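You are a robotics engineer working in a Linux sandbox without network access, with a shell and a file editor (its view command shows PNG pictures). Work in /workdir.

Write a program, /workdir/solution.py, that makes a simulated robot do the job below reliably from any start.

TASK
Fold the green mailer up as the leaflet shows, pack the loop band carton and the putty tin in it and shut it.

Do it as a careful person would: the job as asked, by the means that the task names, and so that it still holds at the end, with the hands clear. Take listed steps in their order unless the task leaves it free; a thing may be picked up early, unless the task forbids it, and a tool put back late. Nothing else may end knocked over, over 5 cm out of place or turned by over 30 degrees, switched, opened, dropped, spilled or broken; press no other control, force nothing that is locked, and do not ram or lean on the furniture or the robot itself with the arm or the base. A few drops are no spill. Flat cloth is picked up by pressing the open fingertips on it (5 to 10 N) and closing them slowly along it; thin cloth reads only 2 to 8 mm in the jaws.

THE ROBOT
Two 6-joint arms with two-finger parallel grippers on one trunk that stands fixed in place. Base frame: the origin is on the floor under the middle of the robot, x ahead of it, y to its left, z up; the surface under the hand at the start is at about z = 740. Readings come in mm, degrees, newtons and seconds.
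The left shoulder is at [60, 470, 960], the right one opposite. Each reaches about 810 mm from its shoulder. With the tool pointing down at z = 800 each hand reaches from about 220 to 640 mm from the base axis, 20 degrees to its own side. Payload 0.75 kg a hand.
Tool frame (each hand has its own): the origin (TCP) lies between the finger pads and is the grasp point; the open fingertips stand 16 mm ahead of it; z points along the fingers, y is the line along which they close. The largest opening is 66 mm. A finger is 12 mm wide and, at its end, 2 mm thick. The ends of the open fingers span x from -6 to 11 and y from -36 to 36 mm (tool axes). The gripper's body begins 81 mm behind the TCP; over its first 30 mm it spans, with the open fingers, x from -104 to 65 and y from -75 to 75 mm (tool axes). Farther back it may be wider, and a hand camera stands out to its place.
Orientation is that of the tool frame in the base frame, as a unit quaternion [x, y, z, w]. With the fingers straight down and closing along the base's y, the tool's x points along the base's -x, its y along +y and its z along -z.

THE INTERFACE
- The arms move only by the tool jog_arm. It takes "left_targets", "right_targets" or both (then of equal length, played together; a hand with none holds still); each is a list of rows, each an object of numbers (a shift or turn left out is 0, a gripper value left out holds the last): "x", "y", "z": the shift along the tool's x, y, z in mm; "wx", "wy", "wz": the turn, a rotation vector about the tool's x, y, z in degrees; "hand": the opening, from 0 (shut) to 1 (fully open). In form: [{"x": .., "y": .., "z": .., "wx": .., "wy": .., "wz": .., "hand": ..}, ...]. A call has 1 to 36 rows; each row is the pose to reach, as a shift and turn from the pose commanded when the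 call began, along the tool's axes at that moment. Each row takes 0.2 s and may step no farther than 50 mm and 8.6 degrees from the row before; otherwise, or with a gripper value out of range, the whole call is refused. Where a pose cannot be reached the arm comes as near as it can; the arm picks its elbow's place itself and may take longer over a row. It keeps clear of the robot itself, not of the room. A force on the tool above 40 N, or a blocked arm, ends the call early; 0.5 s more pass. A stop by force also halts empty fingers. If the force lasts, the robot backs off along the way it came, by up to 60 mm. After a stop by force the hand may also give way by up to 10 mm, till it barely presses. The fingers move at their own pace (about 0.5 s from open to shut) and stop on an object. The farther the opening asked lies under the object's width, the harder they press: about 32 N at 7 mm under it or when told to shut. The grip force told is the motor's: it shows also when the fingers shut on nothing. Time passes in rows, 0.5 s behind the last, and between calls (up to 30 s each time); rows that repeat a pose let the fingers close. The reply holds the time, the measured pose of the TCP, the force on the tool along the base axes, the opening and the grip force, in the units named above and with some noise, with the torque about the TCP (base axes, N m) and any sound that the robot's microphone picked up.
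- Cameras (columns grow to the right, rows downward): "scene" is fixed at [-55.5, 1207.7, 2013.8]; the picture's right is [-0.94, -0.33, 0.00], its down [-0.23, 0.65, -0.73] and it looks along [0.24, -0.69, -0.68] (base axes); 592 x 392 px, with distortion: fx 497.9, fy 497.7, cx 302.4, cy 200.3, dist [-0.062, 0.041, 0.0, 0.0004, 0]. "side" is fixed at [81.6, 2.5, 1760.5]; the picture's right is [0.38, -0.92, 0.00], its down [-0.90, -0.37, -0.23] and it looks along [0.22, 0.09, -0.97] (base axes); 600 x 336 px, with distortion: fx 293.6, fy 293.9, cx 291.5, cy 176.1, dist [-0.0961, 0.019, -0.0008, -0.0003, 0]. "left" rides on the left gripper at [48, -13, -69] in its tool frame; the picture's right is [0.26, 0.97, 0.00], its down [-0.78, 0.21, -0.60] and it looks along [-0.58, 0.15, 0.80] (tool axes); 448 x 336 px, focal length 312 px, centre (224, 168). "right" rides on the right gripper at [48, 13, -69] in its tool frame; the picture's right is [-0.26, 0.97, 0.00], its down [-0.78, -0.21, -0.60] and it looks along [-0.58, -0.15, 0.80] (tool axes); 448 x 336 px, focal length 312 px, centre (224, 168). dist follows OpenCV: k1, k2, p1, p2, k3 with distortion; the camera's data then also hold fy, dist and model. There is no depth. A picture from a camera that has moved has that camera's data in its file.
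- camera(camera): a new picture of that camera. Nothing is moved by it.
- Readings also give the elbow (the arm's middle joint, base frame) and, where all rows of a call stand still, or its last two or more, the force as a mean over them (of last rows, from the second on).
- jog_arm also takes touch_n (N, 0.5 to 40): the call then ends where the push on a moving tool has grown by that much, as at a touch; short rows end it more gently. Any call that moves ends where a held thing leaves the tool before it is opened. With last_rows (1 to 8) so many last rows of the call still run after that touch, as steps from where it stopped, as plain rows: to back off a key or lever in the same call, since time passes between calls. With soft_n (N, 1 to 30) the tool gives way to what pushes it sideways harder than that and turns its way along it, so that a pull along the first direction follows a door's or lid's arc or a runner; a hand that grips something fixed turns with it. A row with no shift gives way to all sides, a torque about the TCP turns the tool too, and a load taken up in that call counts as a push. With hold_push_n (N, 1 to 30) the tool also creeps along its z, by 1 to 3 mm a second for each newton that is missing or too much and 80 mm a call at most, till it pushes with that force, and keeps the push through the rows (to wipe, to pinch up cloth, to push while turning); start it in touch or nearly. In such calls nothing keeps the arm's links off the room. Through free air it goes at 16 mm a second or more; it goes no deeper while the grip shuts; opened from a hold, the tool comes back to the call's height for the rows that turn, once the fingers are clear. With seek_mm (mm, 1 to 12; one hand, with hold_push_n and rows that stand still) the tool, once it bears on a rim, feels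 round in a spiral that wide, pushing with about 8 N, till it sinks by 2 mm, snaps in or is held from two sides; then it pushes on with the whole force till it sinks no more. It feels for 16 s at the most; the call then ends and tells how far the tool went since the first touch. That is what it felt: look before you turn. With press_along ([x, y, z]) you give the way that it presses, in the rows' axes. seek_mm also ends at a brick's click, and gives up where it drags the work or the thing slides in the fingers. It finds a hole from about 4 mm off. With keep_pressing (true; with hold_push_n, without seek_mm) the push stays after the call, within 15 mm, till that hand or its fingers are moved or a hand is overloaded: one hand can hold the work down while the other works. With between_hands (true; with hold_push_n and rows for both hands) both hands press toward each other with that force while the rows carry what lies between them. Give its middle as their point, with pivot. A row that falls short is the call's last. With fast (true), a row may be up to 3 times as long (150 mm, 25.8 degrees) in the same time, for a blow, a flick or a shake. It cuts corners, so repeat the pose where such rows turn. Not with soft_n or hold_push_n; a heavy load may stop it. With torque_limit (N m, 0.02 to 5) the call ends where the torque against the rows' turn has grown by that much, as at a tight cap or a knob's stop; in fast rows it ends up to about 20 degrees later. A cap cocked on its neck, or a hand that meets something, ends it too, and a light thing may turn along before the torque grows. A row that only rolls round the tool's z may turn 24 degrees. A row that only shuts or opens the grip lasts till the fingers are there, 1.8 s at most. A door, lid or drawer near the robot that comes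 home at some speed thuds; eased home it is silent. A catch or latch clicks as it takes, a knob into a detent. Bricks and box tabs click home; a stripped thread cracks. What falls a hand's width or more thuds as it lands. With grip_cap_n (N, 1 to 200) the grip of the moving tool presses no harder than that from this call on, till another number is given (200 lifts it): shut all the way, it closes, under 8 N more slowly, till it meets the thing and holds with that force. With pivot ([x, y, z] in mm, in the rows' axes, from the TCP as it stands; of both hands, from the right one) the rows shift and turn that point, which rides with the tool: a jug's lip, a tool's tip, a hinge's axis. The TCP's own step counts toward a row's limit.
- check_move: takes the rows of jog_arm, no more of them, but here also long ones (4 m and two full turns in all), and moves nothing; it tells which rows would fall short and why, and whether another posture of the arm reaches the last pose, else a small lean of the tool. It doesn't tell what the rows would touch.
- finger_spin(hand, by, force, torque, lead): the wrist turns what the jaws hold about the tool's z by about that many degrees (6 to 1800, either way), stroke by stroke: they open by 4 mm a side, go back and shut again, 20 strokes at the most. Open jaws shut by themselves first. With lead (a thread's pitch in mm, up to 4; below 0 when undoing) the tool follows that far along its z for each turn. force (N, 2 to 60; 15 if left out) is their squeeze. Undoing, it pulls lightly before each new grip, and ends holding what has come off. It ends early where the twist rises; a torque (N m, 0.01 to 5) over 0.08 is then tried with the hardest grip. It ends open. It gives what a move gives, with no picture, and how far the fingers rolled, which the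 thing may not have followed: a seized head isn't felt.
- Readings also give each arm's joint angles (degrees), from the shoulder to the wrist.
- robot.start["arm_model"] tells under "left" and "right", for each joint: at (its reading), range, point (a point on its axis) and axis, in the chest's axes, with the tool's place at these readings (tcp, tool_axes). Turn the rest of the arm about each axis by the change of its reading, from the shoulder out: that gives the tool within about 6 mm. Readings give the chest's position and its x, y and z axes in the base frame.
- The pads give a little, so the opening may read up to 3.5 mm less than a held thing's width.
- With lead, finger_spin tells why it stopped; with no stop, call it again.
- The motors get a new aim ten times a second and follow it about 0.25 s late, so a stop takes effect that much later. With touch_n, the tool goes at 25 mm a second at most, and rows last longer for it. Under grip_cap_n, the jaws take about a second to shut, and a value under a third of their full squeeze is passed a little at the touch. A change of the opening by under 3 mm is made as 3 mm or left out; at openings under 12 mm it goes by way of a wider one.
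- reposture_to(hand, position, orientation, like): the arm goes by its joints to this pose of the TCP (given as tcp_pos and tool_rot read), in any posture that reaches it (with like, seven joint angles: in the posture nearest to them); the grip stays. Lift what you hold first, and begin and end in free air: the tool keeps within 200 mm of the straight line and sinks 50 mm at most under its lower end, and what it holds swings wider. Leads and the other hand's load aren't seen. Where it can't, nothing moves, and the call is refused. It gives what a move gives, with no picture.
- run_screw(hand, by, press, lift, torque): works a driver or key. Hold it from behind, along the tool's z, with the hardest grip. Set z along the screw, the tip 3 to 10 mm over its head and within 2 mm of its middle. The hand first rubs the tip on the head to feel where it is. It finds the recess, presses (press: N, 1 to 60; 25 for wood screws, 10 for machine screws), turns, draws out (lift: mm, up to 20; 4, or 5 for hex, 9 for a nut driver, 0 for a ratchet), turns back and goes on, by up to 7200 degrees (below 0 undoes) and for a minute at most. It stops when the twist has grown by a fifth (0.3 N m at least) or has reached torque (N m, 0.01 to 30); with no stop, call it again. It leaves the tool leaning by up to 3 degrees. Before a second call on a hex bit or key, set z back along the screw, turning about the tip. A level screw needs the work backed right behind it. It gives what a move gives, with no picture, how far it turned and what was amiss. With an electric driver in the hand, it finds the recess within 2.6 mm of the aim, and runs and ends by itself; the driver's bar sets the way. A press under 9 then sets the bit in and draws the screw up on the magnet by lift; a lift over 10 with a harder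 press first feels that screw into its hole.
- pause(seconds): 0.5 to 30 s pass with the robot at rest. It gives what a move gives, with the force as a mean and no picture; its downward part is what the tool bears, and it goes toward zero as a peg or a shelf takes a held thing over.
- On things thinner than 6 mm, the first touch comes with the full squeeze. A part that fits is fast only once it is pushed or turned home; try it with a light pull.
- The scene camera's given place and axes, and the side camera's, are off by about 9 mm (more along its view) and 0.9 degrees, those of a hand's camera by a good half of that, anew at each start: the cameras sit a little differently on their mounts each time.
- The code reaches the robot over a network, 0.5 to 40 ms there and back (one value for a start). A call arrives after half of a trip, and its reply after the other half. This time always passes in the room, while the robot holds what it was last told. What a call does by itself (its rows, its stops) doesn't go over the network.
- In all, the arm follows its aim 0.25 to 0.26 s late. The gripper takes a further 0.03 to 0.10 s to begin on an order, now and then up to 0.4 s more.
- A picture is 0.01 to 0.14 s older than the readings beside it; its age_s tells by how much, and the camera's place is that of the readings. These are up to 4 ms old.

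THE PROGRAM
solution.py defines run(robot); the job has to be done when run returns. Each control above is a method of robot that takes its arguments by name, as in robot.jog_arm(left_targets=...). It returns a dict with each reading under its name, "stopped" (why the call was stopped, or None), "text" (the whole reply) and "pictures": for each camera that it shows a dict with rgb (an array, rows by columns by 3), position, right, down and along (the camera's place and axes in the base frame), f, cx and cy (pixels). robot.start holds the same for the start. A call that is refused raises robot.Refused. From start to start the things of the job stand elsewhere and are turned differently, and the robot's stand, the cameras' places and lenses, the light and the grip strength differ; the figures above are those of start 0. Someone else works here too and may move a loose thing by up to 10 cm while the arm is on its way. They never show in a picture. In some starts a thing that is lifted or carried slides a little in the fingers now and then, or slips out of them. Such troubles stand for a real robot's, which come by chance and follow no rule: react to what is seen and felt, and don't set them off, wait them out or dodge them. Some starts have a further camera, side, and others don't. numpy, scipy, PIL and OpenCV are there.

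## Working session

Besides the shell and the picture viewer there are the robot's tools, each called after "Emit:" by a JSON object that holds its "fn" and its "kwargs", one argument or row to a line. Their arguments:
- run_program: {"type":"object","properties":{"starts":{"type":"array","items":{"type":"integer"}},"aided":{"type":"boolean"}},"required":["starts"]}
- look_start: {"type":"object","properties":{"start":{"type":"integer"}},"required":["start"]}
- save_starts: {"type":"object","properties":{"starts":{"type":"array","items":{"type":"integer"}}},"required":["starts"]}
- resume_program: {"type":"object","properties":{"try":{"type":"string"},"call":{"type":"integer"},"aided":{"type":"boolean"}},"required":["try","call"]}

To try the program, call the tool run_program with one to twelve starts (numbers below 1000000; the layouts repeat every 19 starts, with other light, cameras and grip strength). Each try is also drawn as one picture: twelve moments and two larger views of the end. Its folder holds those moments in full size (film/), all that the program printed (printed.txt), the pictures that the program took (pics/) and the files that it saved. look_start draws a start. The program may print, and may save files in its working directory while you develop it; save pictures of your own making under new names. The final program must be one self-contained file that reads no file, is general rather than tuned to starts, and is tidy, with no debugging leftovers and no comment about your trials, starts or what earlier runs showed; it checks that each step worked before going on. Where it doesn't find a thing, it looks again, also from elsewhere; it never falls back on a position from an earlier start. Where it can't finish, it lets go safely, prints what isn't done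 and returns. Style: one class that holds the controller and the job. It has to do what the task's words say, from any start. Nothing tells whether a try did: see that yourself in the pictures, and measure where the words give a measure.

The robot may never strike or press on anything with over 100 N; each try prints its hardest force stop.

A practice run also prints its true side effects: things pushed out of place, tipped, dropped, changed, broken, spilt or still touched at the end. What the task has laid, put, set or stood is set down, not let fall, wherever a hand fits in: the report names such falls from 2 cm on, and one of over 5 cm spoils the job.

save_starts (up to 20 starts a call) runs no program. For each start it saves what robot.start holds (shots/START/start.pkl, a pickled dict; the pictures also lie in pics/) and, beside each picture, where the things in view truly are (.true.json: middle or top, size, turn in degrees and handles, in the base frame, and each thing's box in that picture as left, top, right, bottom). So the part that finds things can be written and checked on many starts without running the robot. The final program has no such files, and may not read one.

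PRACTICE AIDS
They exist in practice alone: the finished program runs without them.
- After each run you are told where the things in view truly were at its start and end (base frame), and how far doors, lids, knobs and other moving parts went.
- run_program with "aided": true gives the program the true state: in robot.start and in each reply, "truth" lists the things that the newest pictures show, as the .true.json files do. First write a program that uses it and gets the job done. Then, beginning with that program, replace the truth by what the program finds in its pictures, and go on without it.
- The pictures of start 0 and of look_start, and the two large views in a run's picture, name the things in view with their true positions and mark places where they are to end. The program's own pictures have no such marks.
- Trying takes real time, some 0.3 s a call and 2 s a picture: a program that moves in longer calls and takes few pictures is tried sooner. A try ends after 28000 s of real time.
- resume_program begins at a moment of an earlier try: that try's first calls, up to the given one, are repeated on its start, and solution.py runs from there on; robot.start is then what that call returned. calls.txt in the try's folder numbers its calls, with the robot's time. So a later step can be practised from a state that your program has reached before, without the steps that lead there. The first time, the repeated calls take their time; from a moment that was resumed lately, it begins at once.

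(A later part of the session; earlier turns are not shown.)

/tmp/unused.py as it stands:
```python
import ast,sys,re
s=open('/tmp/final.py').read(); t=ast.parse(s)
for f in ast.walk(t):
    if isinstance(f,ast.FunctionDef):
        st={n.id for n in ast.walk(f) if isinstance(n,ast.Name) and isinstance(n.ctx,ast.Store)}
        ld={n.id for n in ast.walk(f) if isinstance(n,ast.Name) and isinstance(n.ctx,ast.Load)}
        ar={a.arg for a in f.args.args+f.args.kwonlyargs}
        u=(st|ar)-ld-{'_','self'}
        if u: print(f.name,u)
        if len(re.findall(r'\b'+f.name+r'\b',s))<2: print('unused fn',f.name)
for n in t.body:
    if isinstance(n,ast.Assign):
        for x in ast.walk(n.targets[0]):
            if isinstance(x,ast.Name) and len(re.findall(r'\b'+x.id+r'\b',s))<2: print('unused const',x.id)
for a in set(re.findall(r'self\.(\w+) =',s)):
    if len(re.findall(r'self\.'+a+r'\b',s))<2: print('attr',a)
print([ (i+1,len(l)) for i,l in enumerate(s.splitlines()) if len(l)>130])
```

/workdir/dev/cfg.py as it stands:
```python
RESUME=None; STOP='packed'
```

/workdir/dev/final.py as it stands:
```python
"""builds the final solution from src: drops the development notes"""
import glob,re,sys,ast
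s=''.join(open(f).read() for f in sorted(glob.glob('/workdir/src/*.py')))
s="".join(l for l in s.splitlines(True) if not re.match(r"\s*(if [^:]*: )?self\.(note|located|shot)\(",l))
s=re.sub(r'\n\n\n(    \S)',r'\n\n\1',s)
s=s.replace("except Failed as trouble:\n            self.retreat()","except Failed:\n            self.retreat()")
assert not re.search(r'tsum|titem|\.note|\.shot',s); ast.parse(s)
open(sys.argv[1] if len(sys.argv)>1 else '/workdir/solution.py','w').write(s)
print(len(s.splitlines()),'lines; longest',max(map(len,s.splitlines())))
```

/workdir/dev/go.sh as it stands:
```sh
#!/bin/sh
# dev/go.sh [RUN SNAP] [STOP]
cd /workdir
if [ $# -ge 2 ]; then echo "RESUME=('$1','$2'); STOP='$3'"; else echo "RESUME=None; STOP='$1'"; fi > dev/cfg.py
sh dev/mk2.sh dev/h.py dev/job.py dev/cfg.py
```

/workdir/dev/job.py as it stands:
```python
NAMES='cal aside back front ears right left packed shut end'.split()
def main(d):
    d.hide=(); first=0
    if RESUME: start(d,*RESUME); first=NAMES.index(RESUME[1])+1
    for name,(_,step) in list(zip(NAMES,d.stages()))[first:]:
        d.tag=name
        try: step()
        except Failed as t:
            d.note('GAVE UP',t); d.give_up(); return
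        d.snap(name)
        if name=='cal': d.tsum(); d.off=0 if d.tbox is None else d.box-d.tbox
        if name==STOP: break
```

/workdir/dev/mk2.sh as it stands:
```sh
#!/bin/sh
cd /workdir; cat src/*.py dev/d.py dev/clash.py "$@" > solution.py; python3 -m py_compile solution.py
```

View /workdir/dev/b.png

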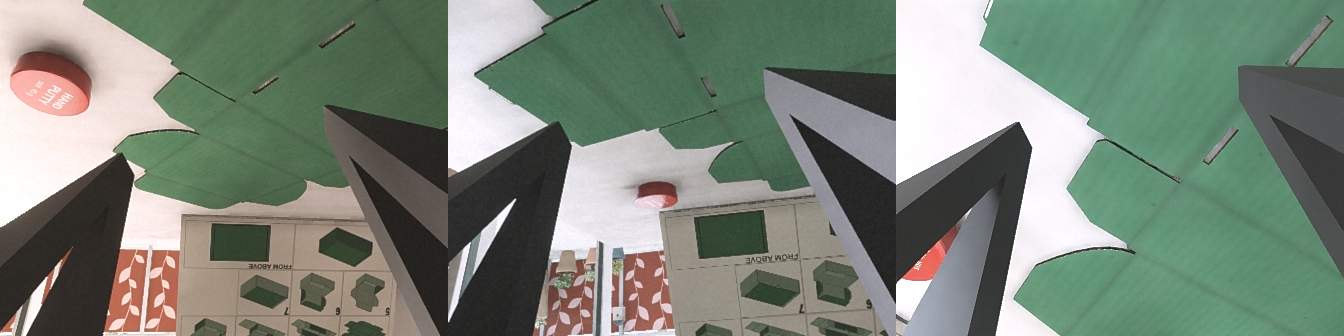

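```bash
cd /workdir; sh dev/go.sh 094_start446 left; ls runs/094_start446 | head -20
```

```text
calls.txt
film
film.png
log.txt
pics
printed.txt
rec.pkl
snap_aside.pkl
snap_back.pkl
snap_cal.pkl
snap_ears.pkl
snap_front.pkl
snap_left.pkl
snap_right.pkl
solution.py
```

Emit:
{"fn": "resume_program", "kwargs": {
  "try": "094_start446",
  "call": 325,
  "aided": true
}}

```text
start 446: the program ran to its end; ended at 934 s after 119 calls; force stops 0; side effects: none; picture: runs/095_start446/film.png
truly, at the start (base frame, mm): green mailer middle [272.0, -114.0, 741.0], turned -96.0 degrees; loop band carton middle [332.0, 306.0, 749.0], turned -82.0 degrees; green mailer inside top [276.0, -114.0, 743.0], turned -96.0 degrees; putty tin middle [398.0, -368.0, 749.0], turned -52.0 degrees; green mailer left wall top middle [289.0, 50.0, 741.0], turned to 0.0 degrees (shut 90.0, open 0.0); green mailer left back ear middle [376.0, -1.0, 741.0], turned to 0.0 degrees (shut 90.0, open 0.0); green mailer left inner wall middle [293.0, 84.0, 741.0], turned to 0.0 degrees (shut 90.0, open 0.0); green mailer left outer wall middle [286.0, 16.0, 741.0], turned to 0.0 degrees (shut 90.0, open 0.0); green mailer left lid wing middle [468.0, -23.0, 741.0], turned to 0.0 degrees (shut 90.0, open 0.0); green mailer left front ear middle [194.0, 17.0, 741.0], turned to -0.0 degrees (shut 90.0, open 0.0); green mailer back wall middle [365.0, -123.0, 741.0], turned to -0.0 degrees (shut 90.0, open 0.0); green mailer right lid wing middle [445.0, -243.0, 741.0], turned to 0.0 degrees (shut 90.0, open 0.0); green mailer right back ear middle [351.0, -245.0, 741.0], turned to 0.0 degrees (shut 90.0, open 0.0); green mailer lid middle [456.0, -133.0, 741.0], turned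 to -0.0 degrees (shut 90.0, open 0.0); green mailer front wall middle [180.0, -104.0, 741.0], turned to 0.0 degrees (shut 90.0, open 0.0); green mailer right wall top middle [255.0, -278.0, 741.0], turned to 0.0 degrees (shut 90.0, open 0.0)
truly, at the end (base frame, mm): green mailer middle [404.0, -8.0, 741.0], turned -90.0 degrees; loop band carton middle [406.0, 28.0, 752.0], turned -180.0 degrees; green mailer inside top [408.0, -8.0, 743.0], turned -90.0 degrees; putty tin middle [396.0, -44.0, 752.0], turned -24.0 degrees; thumb nut middle [400.0, 385.0, 747.0], turned 180.0 degrees; thumb nut middle [400.0, 325.0, 747.0], turned 180.0 degrees; cover rail middle [430.0, 454.0, 744.0], turned 0.0 degrees; thumb nut middle [460.0, 385.0, 747.0], turned 180.0 degrees; thumb nut middle [460.0, 325.0, 747.0], turned 180.0 degrees; cover rail middle [430.0, 510.0, 744.0], turned 0.0 degrees; green mailer right wall top middle [404.0, -104.0, 805.0], turned to 90.2 degrees (shut 90.0, open 0.0); green mailer right outer wall middle [404.0, -107.0, 773.0], turned to 89.6 degrees (shut 90.0, open 0.0); green mailer left wall top middle [404.0, 87.0, 804.0], turned to 92.4 degrees (shut 90.0, open 0.0); green mailer right inner wall middle [404.0, -100.0, 773.0], turned to 89.4 degrees (shut 90.0, open 0.0); green mailer right lid wing middle [405.0, -96.0, 779.0], turned to 88.8 degrees (shut 90.0, open 0.0); green mailer right back ear middle [438.0, -103.0, 771.0], turned to 89.6 degrees (shut 90.0, open 0.0)
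truly, parts that move: green mailer left wall top turns from 90 (shut) to 0 (open) degrees: 0 at the start, 0 to 98.3 on the way, 92.4 at the end; green mailer left back ear turns from 90 (shut) to 0 (open) degrees: 0 at the start, -64.9 to 141.6 on the way, 89.6 at the end; green mailer left inner wall turns from 90 (shut) to 0 (open) degrees: 0 at the start, 0 to 110.2 on the way, 87 at the end; green mailer left outer wall turns from 90 (shut) to 0 (open) degrees: 0 at the start, -0.1 to 90.4 on the way, 89.6 at the end; green mailer left lid wing turns from 90 (shut) to 0 (open) degrees: 0 at the start, -27.5 to 93.4 on the way, 89 at the end; green mailer left front ear turns from 90 (shut) to 0 (open) degrees: -0 at the start, -70.2 to 141.3 on the way, 89.5 at the end; green mailer back wall turns from 90 (shut) to 0 (open) degrees: -0 at the start, -0 to 158.1 on the way, 91.1 at the end; green mailer right lid wing turns from 90 (shut) to 0 (open) degrees: 0 at the start, 0 to 93.6 on the way, 88.8 at the end
```

```bash
cd /workdir; grep -E "peek|look|TROUBLE|AGAIN" runs/095_start446/log.txt | cut -c1-160; python3 dev/final.py; cp solution.py /tmp/final.py; python3 /tmp/unused.py; cp solution.py dev/final_096.py; cp -r src dev/src_096; diff dev/final_093.py solution.py; wc solution.py
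```

```text
328 look loop band carton 288.87,362.43,740.00,0.00 0.84 T 293,365,749 y0 t0
330 peek 290.17,362.99,740.00,0.00 0.91 grip 288.87,362.43,740.00,180.00 10 402.32,31.16,743.00,-0.01 T 293,365,749 y0 t0
352 look loop band carton 401.47,31.94,743.00,0.00 0.70 T 403,32,752 y180 t0
355 look putty tin 592.73,-259.06,740.00,0.00 0.97 T 592,-260,749 y-52 t0
357 peek 591.28,-258.61,740.00,0.00 0.69 grip 592.73,-259.06,740.00,0.00 10 389.78,-39.57,743.00,-0.36 T 592,-260,749 y-52 t0
377 look putty tin 514.64,-259.54,740.00,0.00 0.96 T 513,-260,749 y-51 t0
377 AGAIN the putty tin is not packed
379 look putty tin 513.90,-259.63,740.00,0.00 0.94 T 513,-260,749 y-51 t0
381 peek 512.87,-258.34,740.00,0.00 0.94 grip 513.90,-259.63,740.00,330.00 10 390.22,-39.43,743.00,-0.25 T 513,-260,749 y-51 t0
401 look putty tin 392.28,-42.28,743.00,0.00 0.64 T 392,-43,752 y-23 t0
1863 lines; longest 124
unused fn run
unused fn __init__
[]
130a131
> TINT_LEVELS = (1.0, 1.5, 2.2)  # the higher ones part a thing from the glow that it casts on what is near
1442c1443,1444
<         for patch in patches(tint(picture['rgb'], item) * picture['usable'] > 1):
---
>         colour = tint(picture['rgb'], item) * picture['usable']
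>         for patch in (patch for level in TINT_LEVELS for patch in patches(colour > level)):
1538c1540
<                 self.move(**{hand: raised(peek, 60)})
---
>                 misses += quality < 0.4
  1863  12199 100013 solution.py
```

Emit:
{"fn": "run_program", "kwargs": {
  "starts": [465,456,457,458,459,460,461,462,463,464,466,467]
}}

```text
start 465: the program ran to its end; ended at 877 s after 410 calls; force stops 0; side effects: none; picture: runs/096_start465/film.png
truly, at the start (base frame, mm): green mailer middle [272.0, -114.0, 741.0], turned -96.0 degrees; loop band carton middle [332.0, 306.0, 749.0], turned -82.0 degrees; green mailer inside top [276.0, -114.0, 743.0], turned -96.0 degrees; putty tin middle [398.0, -368.0, 749.0], turned -52.0 degrees; green mailer left inner wall middle [293.0, 84.0, 741.0], turned to 0.0 degrees (shut 90.0, open 0.0); green mailer left wall top middle [289.0, 50.0, 741.0], turned to 0.0 degrees (shut 90.0, open 0.0); green mailer left outer wall middle [286.0, 16.0, 741.0], turned to 0.0 degrees (shut 90.0, open 0.0); green mailer left back ear middle [376.0, -1.0, 741.0], turned to 0.0 degrees (shut 90.0, open 0.0); green mailer left lid wing middle [468.0, -23.0, 741.0], turned to 0.0 degrees (shut 90.0, open 0.0); green mailer left front ear middle [194.0, 17.0, 741.0], turned to -0.0 degrees (shut 90.0, open 0.0); green mailer right back ear middle [351.0, -245.0, 741.0], turned to 0.0 degrees (shut 90.0, open 0.0); green mailer back wall middle [365.0, -123.0, 741.0], turned to -0.0 degrees (shut 90.0, open 0.0); green mailer right inner wall middle [252.0, -312.0, 741.0], turned to 0.0 degrees (shut 90.0, open 0.0); green mailer right wall top middle [255.0, -278.0, 741.0], turned to 0.0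 degrees (shut 90.0, open 0.0); green mailer right lid wing middle [445.0, -243.0, 741.0], turned to 0.0 degrees (shut 90.0, open 0.0); green mailer right outer wall middle [259.0, -243.0, 741.0], turned to 0.0 degrees (shut 90.0, open 0.0)
truly, at the end (base frame, mm): green mailer middle [402.0, 1.0, 741.0], turned -91.0 degrees; loop band carton middle [406.0, 38.0, 752.0], turned 180.0 degrees; green mailer inside top [406.0, 1.0, 743.0], turned -91.0 degrees; putty tin middle [391.0, -33.0, 752.0], turned 6.0 degrees; thumb nut middle [400.0, 385.0, 747.0], turned 180.0 degrees; thumb nut middle [400.0, 325.0, 747.0], turned 180.0 degrees; cover rail middle [430.0, 454.0, 744.0], turned 0.0 degrees; thumb nut middle [460.0, 385.0, 747.0], turned 180.0 degrees; thumb nut middle [460.0, 325.0, 747.0], turned 180.0 degrees; cover rail middle [430.0, 510.0, 744.0], turned 0.0 degrees; green mailer right wall top middle [400.0, -94.0, 804.0], turned to 90.7 degrees (shut 90.0, open 0.0); green mailer left wall top middle [404.0, 96.0, 805.0], turned to 88.6 degrees (shut 90.0, open 0.0); green mailer right outer wall middle [400.0, -98.0, 773.0], turned to 89.6 degrees (shut 90.0, open 0.0); green mailer left outer wall middle [405.0, 99.0, 773.0], turned to 89.6 degrees (shut 90.0, open 0.0); green mailer right inner wall middle [400.0, -91.0, 773.0], turned to 88.9 degrees (shut 90.0, open 0.0); green mailer right lid wing middle [401.0, -87.0, 779.0], turned to 88.8 degrees (shut 90.0, open 0.0)
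truly, parts that move: green mailer left inner wall turns from 90 (shut) to 0 (open) degrees: 0 at the start, -0.1 to 110.1 on the way, 90.7 at the end; green mailer left wall top turns from 90 (shut) to 0 (open) degrees: 0 at the start, 0 to 98.4 on the way, 88.6 at the end; green mailer left outer wall turns from 90 (shut) to 0 (open) degrees: 0 at the start, 0 to 90.4 on the way, 89.6 at the end; green mailer left back ear turns from 90 (shut) to 0 (open) degrees: 0 at the start, -59.9 to 139.4 on the way, 89.6 at the end; green mailer left lid wing turns from 90 (shut) to 0 (open) degrees: 0 at the start, -27 to 93.8 on the way, 89 at the end; green mailer left front ear turns from 90 (shut) to 0 (open) degrees: -0 at the start, -70.4 to 141.6 on the way, 89.5 at the end; green mailer right back ear turns from 90 (shut) to 0 (open) degrees: 0 at the start, -59.9 to 147.5 on the way, 89.6 at the end; green mailer back wall turns from 90 (shut) to 0 (open) degrees: -0 at the start, -0.1 to 156.5 on the way, 90.9 at the end
The mailer is folded, packed and shut.

start 456: the program ran to its end; ended at 836 s after 387 calls; force stops 0; side effects: none; picture: runs/096_start456/film.png
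truly, at the start (base frame, mm): green mailer middle [348.0, 68.0, 741.0], turned -107.0 degrees; loop band carton middle [416.0, 370.0, 749.0], turned 153.0 degrees; green mailer inside top [352.0, 67.0, 743.0], turned -107.0 degrees; putty tin middle [296.0, -256.0, 749.0], turned 154.0 degrees; green mailer left inner wall middle [406.0, 259.0, 741.0], turned to 0.0 degrees (shut 90.0, open 0.0); green mailer left wall top middle [396.0, 226.0, 741.0], turned to 0.0 degrees (shut 90.0, open 0.0); green mailer left outer wall middle [386.0, 193.0, 741.0], turned to 0.0 degrees (shut 90.0, open 0.0); green mailer left back ear middle [471.0, 159.0, 741.0], turned to 0.0 degrees (shut 90.0, open 0.0); green mailer left front ear middle [296.0, 212.0, 741.0], turned to -0.0 degrees (shut 90.0, open 0.0); green mailer right outer wall middle [311.0, -56.0, 741.0], turned to 0.0 degrees (shut 90.0, open 0.0); green mailer right front ear middle [225.0, -23.0, 741.0], turned to -0.0 degrees (shut 90.0, open 0.0); green mailer right wall top middle [301.0, -90.0, 741.0], turned to 0.0 degrees (shut 90.0, open 0.0); green mailer left lid wing middle [558.0, 120.0, 741.0], turned to 0.0 degrees (shut 90.0, open 0.0); green mailer right inner wall middle [291.0, -123.0, 741.0], turned to 0.0 degrees (shut 90.0, open 0.0); thumb nut middle [450.0, 475.0, 747.0], turned 180.0 degrees; green mailer front wall middle [259.0, 95.0, 741.0], turned to 0.0 degrees (shut 90.0, open 0.0)
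truly, at the end (base frame, mm): green mailer middle [397.0, -5.0, 741.0], turned -92.0 degrees; loop band carton middle [399.0, 32.0, 752.0], turned -2.0 degrees; green mailer inside top [401.0, -5.0, 743.0], turned -92.0 degrees; putty tin middle [385.0, -40.0, 752.0], turned -178.0 degrees; thumb nut middle [450.0, 475.0, 747.0], turned 180.0 degrees; thumb nut middle [450.0, 535.0, 747.0], turned 180.0 degrees; thumb nut middle [510.0, 475.0, 747.0], turned 180.0 degrees; thumb nut middle [510.0, 535.0, 747.0], turned 180.0 degrees; cover rail middle [480.0, 604.0, 744.0], turned 0.0 degrees; green mailer right wall top middle [393.0, -100.0, 805.0], turned to 89.6 degrees (shut 90.0, open 0.0); green mailer left wall top middle [400.0, 90.0, 804.0], turned to 90.7 degrees (shut 90.0, open 0.0); green mailer right outer wall middle [393.0, -104.0, 773.0], turned to 89.6 degrees (shut 90.0, open 0.0); green mailer right front ear middle [359.0, -99.0, 772.0], turned to 89.5 degrees (shut 90.0, open 0.0); green mailer right inner wall middle [394.0, -96.0, 774.0], turned to 89.8 degrees (shut 90.0, open 0.0); green mailer right lid wing middle [394.0, -92.0, 779.0], turned to 89.0 degrees (shut 90.0, open 0.0); green mailer left front ear middle [366.0, 91.0, 772.0], turned to 89.5 degrees (shut 90.0, open 0.0)
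truly, parts that move: green mailer left inner wall turns from 90 (shut) to 0 (open) degrees: 0 at the start, -0.1 to 110.3 on the way, 88.6 at the end; green mailer left wall top turns from 90 (shut) to 0 (open) degrees: 0 at the start, -0.1 to 98.2 on the way, 90.7 at the end; green mailer left outer wall turns from 90 (shut) to 0 (open) degrees: 0 at the start, -0.1 to 90.4 on the way, 89.6 at the end; green mailer left back ear turns from 90 (shut) to 0 (open) degrees: 0 at the start, -65.5 to 143 on the way, 89.6 at the end; green mailer left front ear turns from 90 (shut) to 0 (open) degrees: -0 at the start, -66.1 to 141.8 on the way, 89.5 at the end; green mailer right outer wall turns from 90 (shut) to 0 (open) degrees: 0 at the start, -0.1 to 90.4 on the way, 89.6 at the end; green mailer right front ear turns from 90 (shut) to 0 (open) degrees: -0 at the start, -66.1 to 140.1 on the way, 89.5 at the end; green mailer right wall top turns from 90 (shut) to 0 (open) degrees: 0 at the start, 0 to 98.4 on the way, 89.6 at the end
The mailer is folded, packed and shut.

start 457: the program ran to its end; ended at 802 s after 364 calls; force stops 0; side effects: none; picture: runs/096_start457/film.png
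truly, at the start (base frame, mm): green mailer middle [303.0, 64.0, 741.0], turned -102.0 degrees; loop band carton middle [302.0, 439.0, 749.0], turned 100.0 degrees; green mailer inside top [307.0, 64.0, 743.0], turned -102.0 degrees; putty tin middle [421.0, -267.0, 749.0], turned 132.0 degrees; green mailer right back ear middle [368.0, -74.0, 741.0], turned to 0.0 degrees (shut 90.0, open 0.0); green mailer right outer wall middle [277.0, -63.0, 741.0], turned to 0.0 degrees (shut 90.0, open 0.0); green mailer right wall top middle [270.0, -97.0, 741.0], turned to 0.0 degrees (shut 90.0, open 0.0); thumb nut middle [460.0, 425.0, 747.0], turned 180.0 degrees; green mailer right inner wall middle [263.0, -130.0, 741.0], turned to 0.0 degrees (shut 90.0, open 0.0); thumb nut middle [400.0, 425.0, 747.0], turned 180.0 degrees; green mailer right lid wing middle [462.0, -82.0, 741.0], turned to 0.0 degrees (shut 90.0, open 0.0); green mailer back wall middle [394.0, 45.0, 741.0], turned to -0.0 degrees (shut 90.0, open 0.0); thumb nut middle [460.0, 485.0, 747.0], turned 180.0 degrees; thumb nut middle [400.0, 485.0, 747.0], turned 180.0 degrees; green mailer right front ear middle [188.0, -37.0, 741.0], turned to -0.0 degrees (shut 90.0, open 0.0); green mailer lid middle [484.0, 27.0, 741.0], turned to -0.0 degrees (shut 90.0, open 0.0)
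truly, at the end (base frame, mm): green mailer middle [406.0, -1.0, 741.0], turned -91.0 degrees; loop band carton middle [409.0, 37.0, 752.0], turned -1.0 degrees; green mailer inside top [410.0, -1.0, 743.0], turned -91.0 degrees; putty tin middle [395.0, -35.0, 752.0], turned 163.0 degrees; thumb nut middle [400.0, 425.0, 747.0], turned 180.0 degrees; thumb nut middle [400.0, 485.0, 747.0], turned 180.0 degrees; thumb nut middle [460.0, 425.0, 747.0], turned 180.0 degrees; thumb nut middle [460.0, 485.0, 747.0], turned 180.0 degrees; cover rail middle [430.0, 554.0, 744.0], turned 0.0 degrees; cover rail middle [430.0, 610.0, 744.0], turned 0.0 degrees; green mailer right wall top middle [405.0, -96.0, 804.0], turned to 90.6 degrees (shut 90.0, open 0.0); green mailer left wall top middle [407.0, 94.0, 804.0], turned to 91.2 degrees (shut 90.0, open 0.0); green mailer right front ear middle [371.0, -96.0, 772.0], turned to 89.5 degrees (shut 90.0, open 0.0); green mailer right outer wall middle [405.0, -99.0, 773.0], turned to 89.6 degrees (shut 90.0, open 0.0); green mailer left front ear middle [373.0, 95.0, 772.0], turned to 89.5 degrees (shut 90.0, open 0.0); green mailer left outer wall middle [407.0, 98.0, 773.0], turned to 89.6 degrees (shut 90.0, open 0.0)
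truly, parts that move: green mailer right back ear turns from 90 (shut) to 0 (open) degrees: 0 at the start, -66.5 to 147.9 on the way, 89.5 at the end; green mailer right outer wall turns from 90 (shut) to 0 (open) degrees: 0 at the start, -0.1 to 90.4 on the way, 89.6 at the end; green mailer right wall top turns from 90 (shut) to 0 (open) degrees: 0 at the start, 0 to 98.3 on the way, 90.6 at the end; green mailer right inner wall turns from 90 (shut) to 0 (open) degrees: 0 at the start, 0 to 110.5 on the way, 89 at the end; green mailer right lid wing turns from 90 (shut) to 0 (open) degrees: 0 at the start, 0 to 93.4 on the way, 88.8 at the end; green mailer back wall turns from 90 (shut) to 0 (open) degrees: -0 at the start, -0.1 to 158.6 on the way, 90.7 at the end; green mailer right front ear turns from 90 (shut) to 0 (open) degrees: -0 at the start, -65.3 to 140.7 on the way, 89.5 at the end; green mailer lid turns from 90 (shut) to 0 (open) degrees: -0 at the start, -3.7 to 91.5 on the way, 91.5 at the end
The mailer is folded, packed and shut.

start 458: the program ran to its end; ended at 857 s after 393 calls; force stops 0; side effects: none; picture: runs/096_start458/film.png
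truly, at the start (base frame, mm): green mailer middle [350.0, 25.0, 741.0], turned -124.0 degrees; loop band carton middle [395.0, 333.0, 749.0], turned 117.0 degrees; green mailer inside top [353.0, 22.0, 743.0], turned -124.0 degrees; putty tin middle [337.0, -236.0, 749.0], turned -42.0 degrees; green mailer left front ear middle [343.0, 177.0, 741.0], turned to -0.0 degrees (shut 90.0, open 0.0); green mailer left wall top middle [443.0, 161.0, 741.0], turned to 0.0 degrees (shut 90.0, open 0.0); green mailer left outer wall middle [423.0, 132.0, 741.0], turned to 0.0 degrees (shut 90.0, open 0.0); green mailer left inner wall middle [462.0, 189.0, 741.0], turned to 0.0 degrees (shut 90.0, open 0.0); green mailer front wall middle [273.0, 77.0, 741.0], turned to 0.0 degrees (shut 90.0, open 0.0); green mailer right outer wall middle [277.0, -83.0, 741.0], turned to 0.0 degrees (shut 90.0, open 0.0); green mailer right wall top middle [257.0, -112.0, 741.0], turned to 0.0 degrees (shut 90.0, open 0.0); green mailer left back ear middle [495.0, 74.0, 741.0], turned to 0.0 degrees (shut 90.0, open 0.0); green mailer right inner wall middle [238.0, -140.0, 741.0], turned to 0.0 degrees (shut 90.0, open 0.0); green mailer right front ear middle [205.0, -25.0, 741.0], turned to -0.0 degrees (shut 90.0, open 0.0); green mailer right back ear middle [357.0, -128.0, 741.0], turned to 0.0 degrees (shut 90.0, open 0.0); thumb nut middle [450.0, 425.0, 747.0], turned 180.0 degrees
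truly, at the end (base frame, mm): green mailer middle [413.0, -3.0, 741.0], turned -89.0 degrees; loop band carton middle [414.0, 34.0, 752.0], turned 0.0 degrees; green mailer inside top [417.0, -3.0, 743.0], turned -89.0 degrees; putty tin middle [403.0, -37.0, 752.0], turned -76.0 degrees; thumb nut middle [450.0, 425.0, 747.0], turned 180.0 degrees; thumb nut middle [450.0, 485.0, 747.0], turned 180.0 degrees; thumb nut middle [510.0, 425.0, 747.0], turned 180.0 degrees; thumb nut middle [510.0, 485.0, 747.0], turned 180.0 degrees; cover rail middle [480.0, 554.0, 744.0], turned 0.0 degrees; cover rail middle [480.0, 610.0, 744.0], turned 0.0 degrees; green mailer right wall top middle [414.0, -98.0, 804.0], turned to 91.6 degrees (shut 90.0, open 0.0); green mailer left wall top middle [411.0, 93.0, 804.0], turned to 91.6 degrees (shut 90.0, open 0.0); green mailer right front ear middle [379.0, -98.0, 772.0], turned to 89.5 degrees (shut 90.0, open 0.0); green mailer right outer wall middle [414.0, -101.0, 773.0], turned to 89.6 degrees (shut 90.0, open 0.0); green mailer right inner wall middle [414.0, -94.0, 773.0], turned to 87.8 degrees (shut 90.0, open 0.0); green mailer right lid wing middle [414.0, -90.0, 779.0], turned to 88.9 degrees (shut 90.0, open 0.0)
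truly, parts that move: green mailer left front ear turns from 90 (shut) to 0 (open) degrees: -0 at the start, -70.3 to 141.5 on the way, 89.5 at the end; green mailer left wall top turns from 90 (shut) to 0 (open) degrees: 0 at the start, 0 to 98.5 on the way, 91.6 at the end; green mailer left outer wall turns from 90 (shut) to 0 (open) degrees: 0 at the start, 0 to 90.4 on the way, 89.6 at the end; green mailer left inner wall turns from 90 (shut) to 0 (open) degrees: 0 at the start, -0.1 to 107.8 on the way, 87.8 at the end; green mailer front wall turns from 90 (shut) to 0 (open) degrees: 0 at the start, 0 to 158.6 on the way, 89.2 at the end; green mailer right outer wall turns from 90 (shut) to 0 (open) degrees: 0 at the start, -0.1 to 90.4 on the way, 89.6 at the end; green mailer right wall top turns from 90 (shut) to 0 (open) degrees: 0 at the start, 0 to 98.4 on the way, 91.6 at the end; green mailer left back ear turns from 90 (shut) to 0 (open) degrees: 0 at the start, -65.6 to 140.8 on the way, 89.6 at the end
The mailer is folded, packed and shut.

start 459: the program ran to its end; ended at 835 s after 393 calls; force stops 0; side effects: none; picture: runs/096_start459/film.png
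truly, at the start (base frame, mm): green mailer middle [319.0, 31.0, 741.0], turned -70.0 degrees; loop band carton middle [475.0, 318.0, 749.0], turned -75.0 degrees; green mailer inside top [323.0, 32.0, 743.0], turned -70.0 degrees; putty tin middle [238.0, -265.0, 749.0], turned -142.0 degrees; green mailer right front ear middle [275.0, -115.0, 741.0], turned to -0.0 degrees (shut 90.0, open 0.0); green mailer right wall top middle [375.0, -124.0, 741.0], turned to 0.0 degrees (shut 90.0, open 0.0); green mailer right outer wall middle [363.0, -91.0, 741.0], turned to 0.0 degrees (shut 90.0, open 0.0); green mailer right inner wall middle [387.0, -156.0, 741.0], turned to 0.0 degrees (shut 90.0, open 0.0); green mailer right back ear middle [447.0, -53.0, 741.0], turned to 0.0 degrees (shut 90.0, open 0.0); green mailer front wall middle [232.0, -1.0, 741.0], turned to 0.0 degrees (shut 90.0, open 0.0); green mailer left outer wall middle [274.0, 153.0, 741.0], turned to 0.0 degrees (shut 90.0, open 0.0); green mailer left front ear middle [191.0, 115.0, 741.0], turned to -0.0 degrees (shut 90.0, open 0.0); green mailer left wall top middle [262.0, 186.0, 741.0], turned to 0.0 degrees (shut 90.0, open 0.0); green mailer left inner wall middle [251.0, 218.0, 741.0], turned to 0.0 degrees (shut 90.0, open 0.0); green mailer back wall middle [406.0, 63.0, 741.0], turned to -0.0 degrees (shut 90.0, open 0.0); green mailer left back ear middle [363.0, 177.0, 741.0], turned to 0.0 degrees (shut 90.0, open 0.0)
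truly, at the end (base frame, mm): green mailer middle [398.0, -6.0, 741.0], turned -90.0 degrees; loop band carton middle [401.0, 30.0, 752.0], turned 179.0 degrees; green mailer inside top [402.0, -6.0, 743.0], turned -90.0 degrees; putty tin middle [385.0, -41.0, 752.0], turned 127.0 degrees; thumb nut middle [400.0, 475.0, 747.0], turned -180.0 degrees; thumb nut middle [460.0, 475.0, 747.0], turned -180.0 degrees; thumb nut middle [400.0, 535.0, 747.0], turned -180.0 degrees; thumb nut middle [460.0, 535.0, 747.0], turned -180.0 degrees; cover rail middle [430.0, 604.0, 744.0], turned 0.0 degrees; green mailer right wall top middle [398.0, -101.0, 805.0], turned to 90.3 degrees (shut 90.0, open 0.0); green mailer left wall top middle [398.0, 89.0, 805.0], turned to 90.2 degrees (shut 90.0, open 0.0); cover rail middle [430.0, 660.0, 744.0], turned 0.0 degrees; green mailer right front ear middle [363.0, -101.0, 772.0], turned to 89.5 degrees (shut 90.0, open 0.0); green mailer right outer wall middle [398.0, -104.0, 773.0], turned to 89.6 degrees (shut 90.0, open 0.0); green mailer right inner wall middle [398.0, -97.0, 773.0], turned to 89.2 degrees (shut 90.0, open 0.0); green mailer right lid wing middle [398.0, -93.0, 779.0], turned to 88.8 degrees (shut 90.0, open 0.0)
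truly, parts that move: green mailer right front ear turns from 90 (shut) to 0 (open) degrees: -0 at the start, -70.5 to 140.4 on the way, 89.5 at the end; green mailer right wall top turns from 90 (shut) to 0 (open) degrees: 0 at the start, 0 to 98.3 on the way, 90.3 at the end; green mailer right outer wall turns from 90 (shut) to 0 (open) degrees: 0 at the start, 0 to 90.4 on the way, 89.6 at the end; green mailer right inner wall turns from 90 (shut) to 0 (open) degrees: 0 at the start, 0 to 110.5 on the way, 89.2 at the end; green mailer right back ear turns from 90 (shut) to 0 (open) degrees: 0 at the start, -65.9 to 147.7 on the way, 89.6 at the end; green mailer front wall turns from 90 (shut) to 0 (open) degrees: 0 at the start, 0 to 158.6 on the way, 89.3 at the end; green mailer left outer wall turns from 90 (shut) to 0 (open) degrees: 0 at the start, -0.1 to 90.4 on the way, 89.6 at the end; green mailer left front ear turns from 90 (shut) to 0 (open) degrees: -0 at the start, -70.5 to 141.4 on the way, 89.5 at the end
The mailer is folded, packed and shut.

start 460: the program ran to its end; ended at 822 s after 370 calls; force stops 0; side effects: none; picture: runs/096_start460/film.png
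truly, at the start (base frame, mm): green mailer middle [273.0, 41.0, 741.0], turned -88.0 degrees; loop band carton middle [268.0, 416.0, 749.0], turned 51.0 degrees; green mailer inside top [277.0, 41.0, 743.0], turned -88.0 degrees; putty tin middle [453.0, -277.0, 749.0], turned -178.0 degrees; green mailer right outer wall middle [278.0, -89.0, 741.0], turned to 0.0 degrees (shut 90.0, open 0.0); green mailer right wall top middle [279.0, -124.0, 741.0], turned to 0.0 degrees (shut 90.0, open 0.0); green mailer right inner wall middle [280.0, -158.0, 741.0], turned to 0.0 degrees (shut 90.0, open 0.0); green mailer right front ear middle [186.0, -85.0, 741.0], turned to -0.0 degrees (shut 90.0, open 0.0); green mailer right back ear middle [369.0, -78.0, 741.0], turned to 0.0 degrees (shut 90.0, open 0.0); green mailer left inner wall middle [266.0, 240.0, 741.0], turned to 0.0 degrees (shut 90.0, open 0.0); green mailer left back ear middle [360.0, 166.0, 741.0], turned to 0.0 degrees (shut 90.0, open 0.0); green mailer left wall top middle [267.0, 206.0, 741.0], turned to 0.0 degrees (shut 90.0, open 0.0); green mailer left outer wall middle [268.0, 171.0, 741.0], turned to 0.0 degrees (shut 90.0, open 0.0); green mailer front wall middle [180.0, 37.0, 741.0], turned to 0.0 degrees (shut 90.0, open 0.0); green mailer back wall middle [366.0, 44.0, 741.0], turned to -0.0 degrees (shut 90.0, open 0.0); green mailer left lid wing middle [454.0, 158.0, 741.0], turned to 0.0 degrees (shut 90.0, open 0.0)
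truly, at the end (base frame, mm): green mailer middle [405.0, -6.0, 741.0], turned -92.0 degrees; loop band carton middle [410.0, 33.0, 752.0], turned 178.0 degrees; green mailer inside top [409.0, -6.0, 743.0], turned -92.0 degrees; putty tin middle [394.0, -40.0, 752.0], turned 179.0 degrees; thumb nut middle [400.0, 475.0, 747.0], turned 180.0 degrees; thumb nut middle [460.0, 475.0, 747.0], turned 180.0 degrees; thumb nut middle [400.0, 535.0, 747.0], turned 180.0 degrees; thumb nut middle [460.0, 535.0, 747.0], turned 180.0 degrees; cover rail middle [430.0, 604.0, 744.0], turned 0.0 degrees; green mailer right wall top middle [401.0, -101.0, 804.0], turned to 90.6 degrees (shut 90.0, open 0.0); green mailer left wall top middle [409.0, 89.0, 805.0], turned to 90.2 degrees (shut 90.0, open 0.0); cover rail middle [430.0, 660.0, 744.0], turned 0.0 degrees; green mailer right outer wall middle [401.0, -104.0, 773.0], turned to 89.6 degrees (shut 90.0, open 0.0); green mailer right front ear middle [366.0, -100.0, 772.0], turned to 89.5 degrees (shut 90.0, open 0.0); green mailer left front ear middle [374.0, 91.0, 772.0], turned to 89.5 degrees (shut 90.0, open 0.0); green mailer right inner wall middle [401.0, -97.0, 773.0], turned to 88.8 degrees (shut 90.0, open 0.0)
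truly, parts that move: green mailer right outer wall turns from 90 (shut) to 0 (open) degrees: 0 at the start, -0.1 to 90.4 on the way, 89.6 at the end; green mailer right wall top turns from 90 (shut) to 0 (open) degrees: 0 at the start, 0 to 98.4 on the way, 90.6 at the end; green mailer right inner wall turns from 90 (shut) to 0 (open) degrees: 0 at the start, 0 to 110.8 on the way, 88.8 at the end; green mailer right front ear turns from 90 (shut) to 0 (open) degrees: -0 at the start, -69.4 to 140.4 on the way, 89.5 at the end; green mailer right back ear turns from 90 (shut) to 0 (open) degrees: 0 at the start, -65.4 to 150.2 on the way, 89.6 at the end; green mailer left inner wall turns from 90 (shut) to 0 (open) degrees: 0 at the start, 0 to 110.4 on the way, 89.1 at the end; green mailer left back ear turns from 90 (shut) to 0 (open) degrees: 0 at the start, -65.4 to 141.1 on the way, 89.6 at the end; green mailer left wall top turns from 90 (shut) to 0 (open) degrees: 0 at the start, -0.1 to 98.4 on the way, 90.2 at the end
The mailer is folded, packed and shut.

start 461: the program ran to its end; ended at 862 s after 396 calls; force stops 0; side effects: none; picture: runs/096_start461/film.png
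truly, at the start (base frame, mm): green mailer middle [325.0, 42.0, 741.0], turned -124.0 degrees; loop band carton middle [378.0, 310.0, 749.0], turned 173.0 degrees; green mailer inside top [328.0, 40.0, 743.0], turned -124.0 degrees; putty tin middle [369.0, -231.0, 749.0], turned 46.0 degrees; green mailer right wall top middle [233.0, -96.0, 741.0], turned to 0.0 degrees (shut 90.0, open 0.0); green mailer right outer wall middle [253.0, -67.0, 741.0], turned to 0.0 degrees (shut 90.0, open 0.0); green mailer right back ear middle [333.0, -111.0, 741.0], turned to 0.0 degrees (shut 90.0, open 0.0); green mailer right inner wall middle [214.0, -124.0, 741.0], turned to 0.0 degrees (shut 90.0, open 0.0); green mailer left front ear middle [316.0, 194.0, 741.0], turned to -0.0 degrees (shut 90.0, open 0.0); green mailer left outer wall middle [396.0, 150.0, 741.0], turned to 0.0 degrees (shut 90.0, open 0.0); green mailer front wall middle [247.0, 93.0, 741.0], turned to 0.0 degrees (shut 90.0, open 0.0); green mailer right front ear middle [180.0, -10.0, 741.0], turned to -0.0 degrees (shut 90.0, open 0.0); green mailer left wall top middle [416.0, 179.0, 741.0], turned to 0.0 degrees (shut 90.0, open 0.0); green mailer right lid wing middle [418.0, -153.0, 741.0], turned to 0.0 degrees (shut 90.0, open 0.0); green mailer left inner wall middle [435.0, 208.0, 741.0], turned to 0.0 degrees (shut 90.0, open 0.0); green mailer back wall middle [402.0, -10.0, 741.0], turned to -0.0 degrees (shut 90.0, open 0.0)
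truly, at the end (base frame, mm): green mailer middle [411.0, -7.0, 741.0], turned -90.0 degrees; loop band carton middle [414.0, 30.0, 752.0], turned 0.0 degrees; green mailer inside top [415.0, -7.0, 743.0], turned -90.0 degrees; putty tin middle [400.0, -44.0, 752.0], turned 15.0 degrees; thumb nut middle [450.0, 475.0, 747.0], turned 180.0 degrees; thumb nut middle [450.0, 535.0, 747.0], turned 180.0 degrees; thumb nut middle [510.0, 475.0, 747.0], turned 180.0 degrees; thumb nut middle [510.0, 535.0, 747.0], turned 180.0 degrees; cover rail middle [480.0, 604.0, 744.0], turned 0.0 degrees; green mailer right wall top middle [411.0, -102.0, 804.0], turned to 90.5 degrees (shut 90.0, open 0.0); green mailer right front ear middle [377.0, -102.0, 772.0], turned to 89.5 degrees (shut 90.0, open 0.0); green mailer right outer wall middle [411.0, -105.0, 773.0], turned to 89.6 degrees (shut 90.0, open 0.0); green mailer left wall top middle [410.0, 89.0, 804.0], turned to 92.5 degrees (shut 90.0, open 0.0); green mailer right inner wall middle [411.0, -98.0, 773.0], turned to 89.0 degrees (shut 90.0, open 0.0); green mailer right lid wing middle [411.0, -94.0, 779.0], turned to 88.9 degrees (shut 90.0, open 0.0); green mailer right back ear middle [444.0, -102.0, 771.0], turned to 89.6 degrees (shut 90.0, open 0.0)
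truly, parts that move: green mailer right wall top turns from 90 (shut) to 0 (open) degrees: 0 at the start, 0 to 98.2 on the way, 90.5 at the end; green mailer right outer wall turns from 90 (shut) to 0 (open) degrees: 0 at the start, -0.1 to 90.4 on the way, 89.6 at the end; green mailer right back ear turns from 90 (shut) to 0 (open) degrees: 0 at the start, -67.1 to 146.4 on the way, 89.6 at the end; green mailer right inner wall turns from 90 (shut) to 0 (open) degrees: 0 at the start, 0 to 110.3 on the way, 89 at the end; green mailer left front ear turns from 90 (shut) to 0 (open) degrees: -0 at the start, -68.7 to 142.4 on the way, 89.5 at the end; green mailer left outer wall turns from 90 (shut) to 0 (open) degrees: 0 at the start, 0 to 90.4 on the way, 89.6 at the end; green mailer front wall turns from 90 (shut) to 0 (open) degrees: 0 at the start, 0 to 158.1 on the way, 89.2 at the end; green mailer right front ear turns from 90 (shut) to 0 (open) degrees: -0 at the start, -68.7 to 140.1 on the way, 89.5 at the end
The mailer is folded, packed and shut.

start 462: the program ran to its end; ended at 844 s after 388 calls; force stops 0; side effects: none; picture: runs/096_start462/film.png
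truly, at the start (base frame, mm): green mailer middle [314.0, 20.0, 741.0], turned -114.0 degrees; loop band carton middle [304.0, 412.0, 749.0], turned 12.0 degrees; green mailer inside top [317.0, 18.0, 743.0], turned -114.0 degrees; putty tin middle [384.0, -285.0, 749.0], turned -138.0 degrees; green mailer right back ear middle [347.0, -130.0, 741.0], turned to 0.0 degrees (shut 90.0, open 0.0); green mailer left wall top middle [381.0, 170.0, 741.0], turned to 0.0 degrees (shut 90.0, open 0.0); green mailer left inner wall middle [395.0, 201.0, 741.0], turned to 0.0 degrees (shut 90.0, open 0.0); green mailer left outer wall middle [367.0, 138.0, 741.0], turned to 0.0 degrees (shut 90.0, open 0.0); green mailer right outer wall middle [260.0, -99.0, 741.0], turned to 0.0 degrees (shut 90.0, open 0.0); green mailer right wall top middle [246.0, -131.0, 741.0], turned to 0.0 degrees (shut 90.0, open 0.0); green mailer left front ear middle [280.0, 169.0, 741.0], turned to -0.0 degrees (shut 90.0, open 0.0); green mailer right inner wall middle [232.0, -162.0, 741.0], turned to 0.0 degrees (shut 90.0, open 0.0); green mailer right lid wing middle [437.0, -157.0, 741.0], turned to 0.0 degrees (shut 90.0, open 0.0); green mailer left back ear middle [448.0, 93.0, 741.0], turned to 0.0 degrees (shut 90.0, open 0.0); green mailer back wall middle [399.0, -19.0, 741.0], turned to -0.0 degrees (shut 90.0, open 0.0); green mailer right front ear middle [180.0, -54.0, 741.0], turned to -0.0 degrees (shut 90.0, open 0.0)
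truly, at the end (base frame, mm): green mailer middle [405.0, 2.0, 741.0], turned -90.0 degrees; loop band carton middle [408.0, 40.0, 752.0], turned -180.0 degrees; green mailer inside top [409.0, 2.0, 743.0], turned -90.0 degrees; putty tin middle [393.0, -32.0, 752.0], turned -138.0 degrees; thumb nut middle [400.0, 475.0, 747.0], turned 180.0 degrees; thumb nut middle [460.0, 475.0, 747.0], turned 180.0 degrees; thumb nut middle [400.0, 535.0, 747.0], turned 180.0 degrees; thumb nut middle [460.0, 535.0, 747.0], turned 180.0 degrees; cover rail middle [430.0, 604.0, 744.0], turned 0.0 degrees; green mailer right wall top middle [405.0, -93.0, 804.0], turned to 90.6 degrees (shut 90.0, open 0.0); green mailer left wall top middle [405.0, 97.0, 804.0], turned to 93.5 degrees (shut 90.0, open 0.0); cover rail middle [430.0, 660.0, 744.0], turned 0.0 degrees; green mailer right front ear middle [370.0, -93.0, 772.0], turned to 89.5 degrees (shut 90.0, open 0.0); green mailer right outer wall middle [405.0, -96.0, 773.0], turned to 89.6 degrees (shut 90.0, open 0.0); green mailer left front ear middle [371.0, 97.0, 772.0], turned to 89.5 degrees (shut 90.0, open 0.0); green mailer left outer wall middle [405.0, 101.0, 773.0], turned to 89.6 degrees (shut 90.0, open 0.0)
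truly, parts that move: green mailer right back ear turns from 90 (shut) to 0 (open) degrees: 0 at the start, -62.8 to 146.8 on the way, 89.6 at the end; green mailer left wall top turns from 90 (shut) to 0 (open) degrees: 0 at the start, -0.1 to 98.2 on the way, 93.5 at the end; green mailer left inner wall turns from 90 (shut) to 0 (open) degrees: 0 at the start, -0.1 to 107.1 on the way, 85.9 at the end; green mailer left outer wall turns from 90 (shut) to 0 (open) degrees: 0 at the start, -0.1 to 90.4 on the way, 89.6 at the end; green mailer right outer wall turns from 90 (shut) to 0 (open) degrees: 0 at the start, -0.1 to 90.4 on the way, 89.6 at the end; green mailer right wall top turns from 90 (shut) to 0 (open) degrees: 0 at the start, 0 to 98.4 on the way, 90.6 at the end; green mailer left front ear turns from 90 (shut) to 0 (open) degrees: -0 at the start, -72.4 to 142 on the way, 89.5 at the end; green mailer right inner wall turns from 90 (shut) to 0 (open) degrees: 0 at the start, 0 to 109.2 on the way, 88.9 at the end
The mailer is folded, packed and shut.

start 463: the program ran to its end; ended at 850 s after 403 calls; force stops 0; side effects: none; picture: runs/096_start463/film.png
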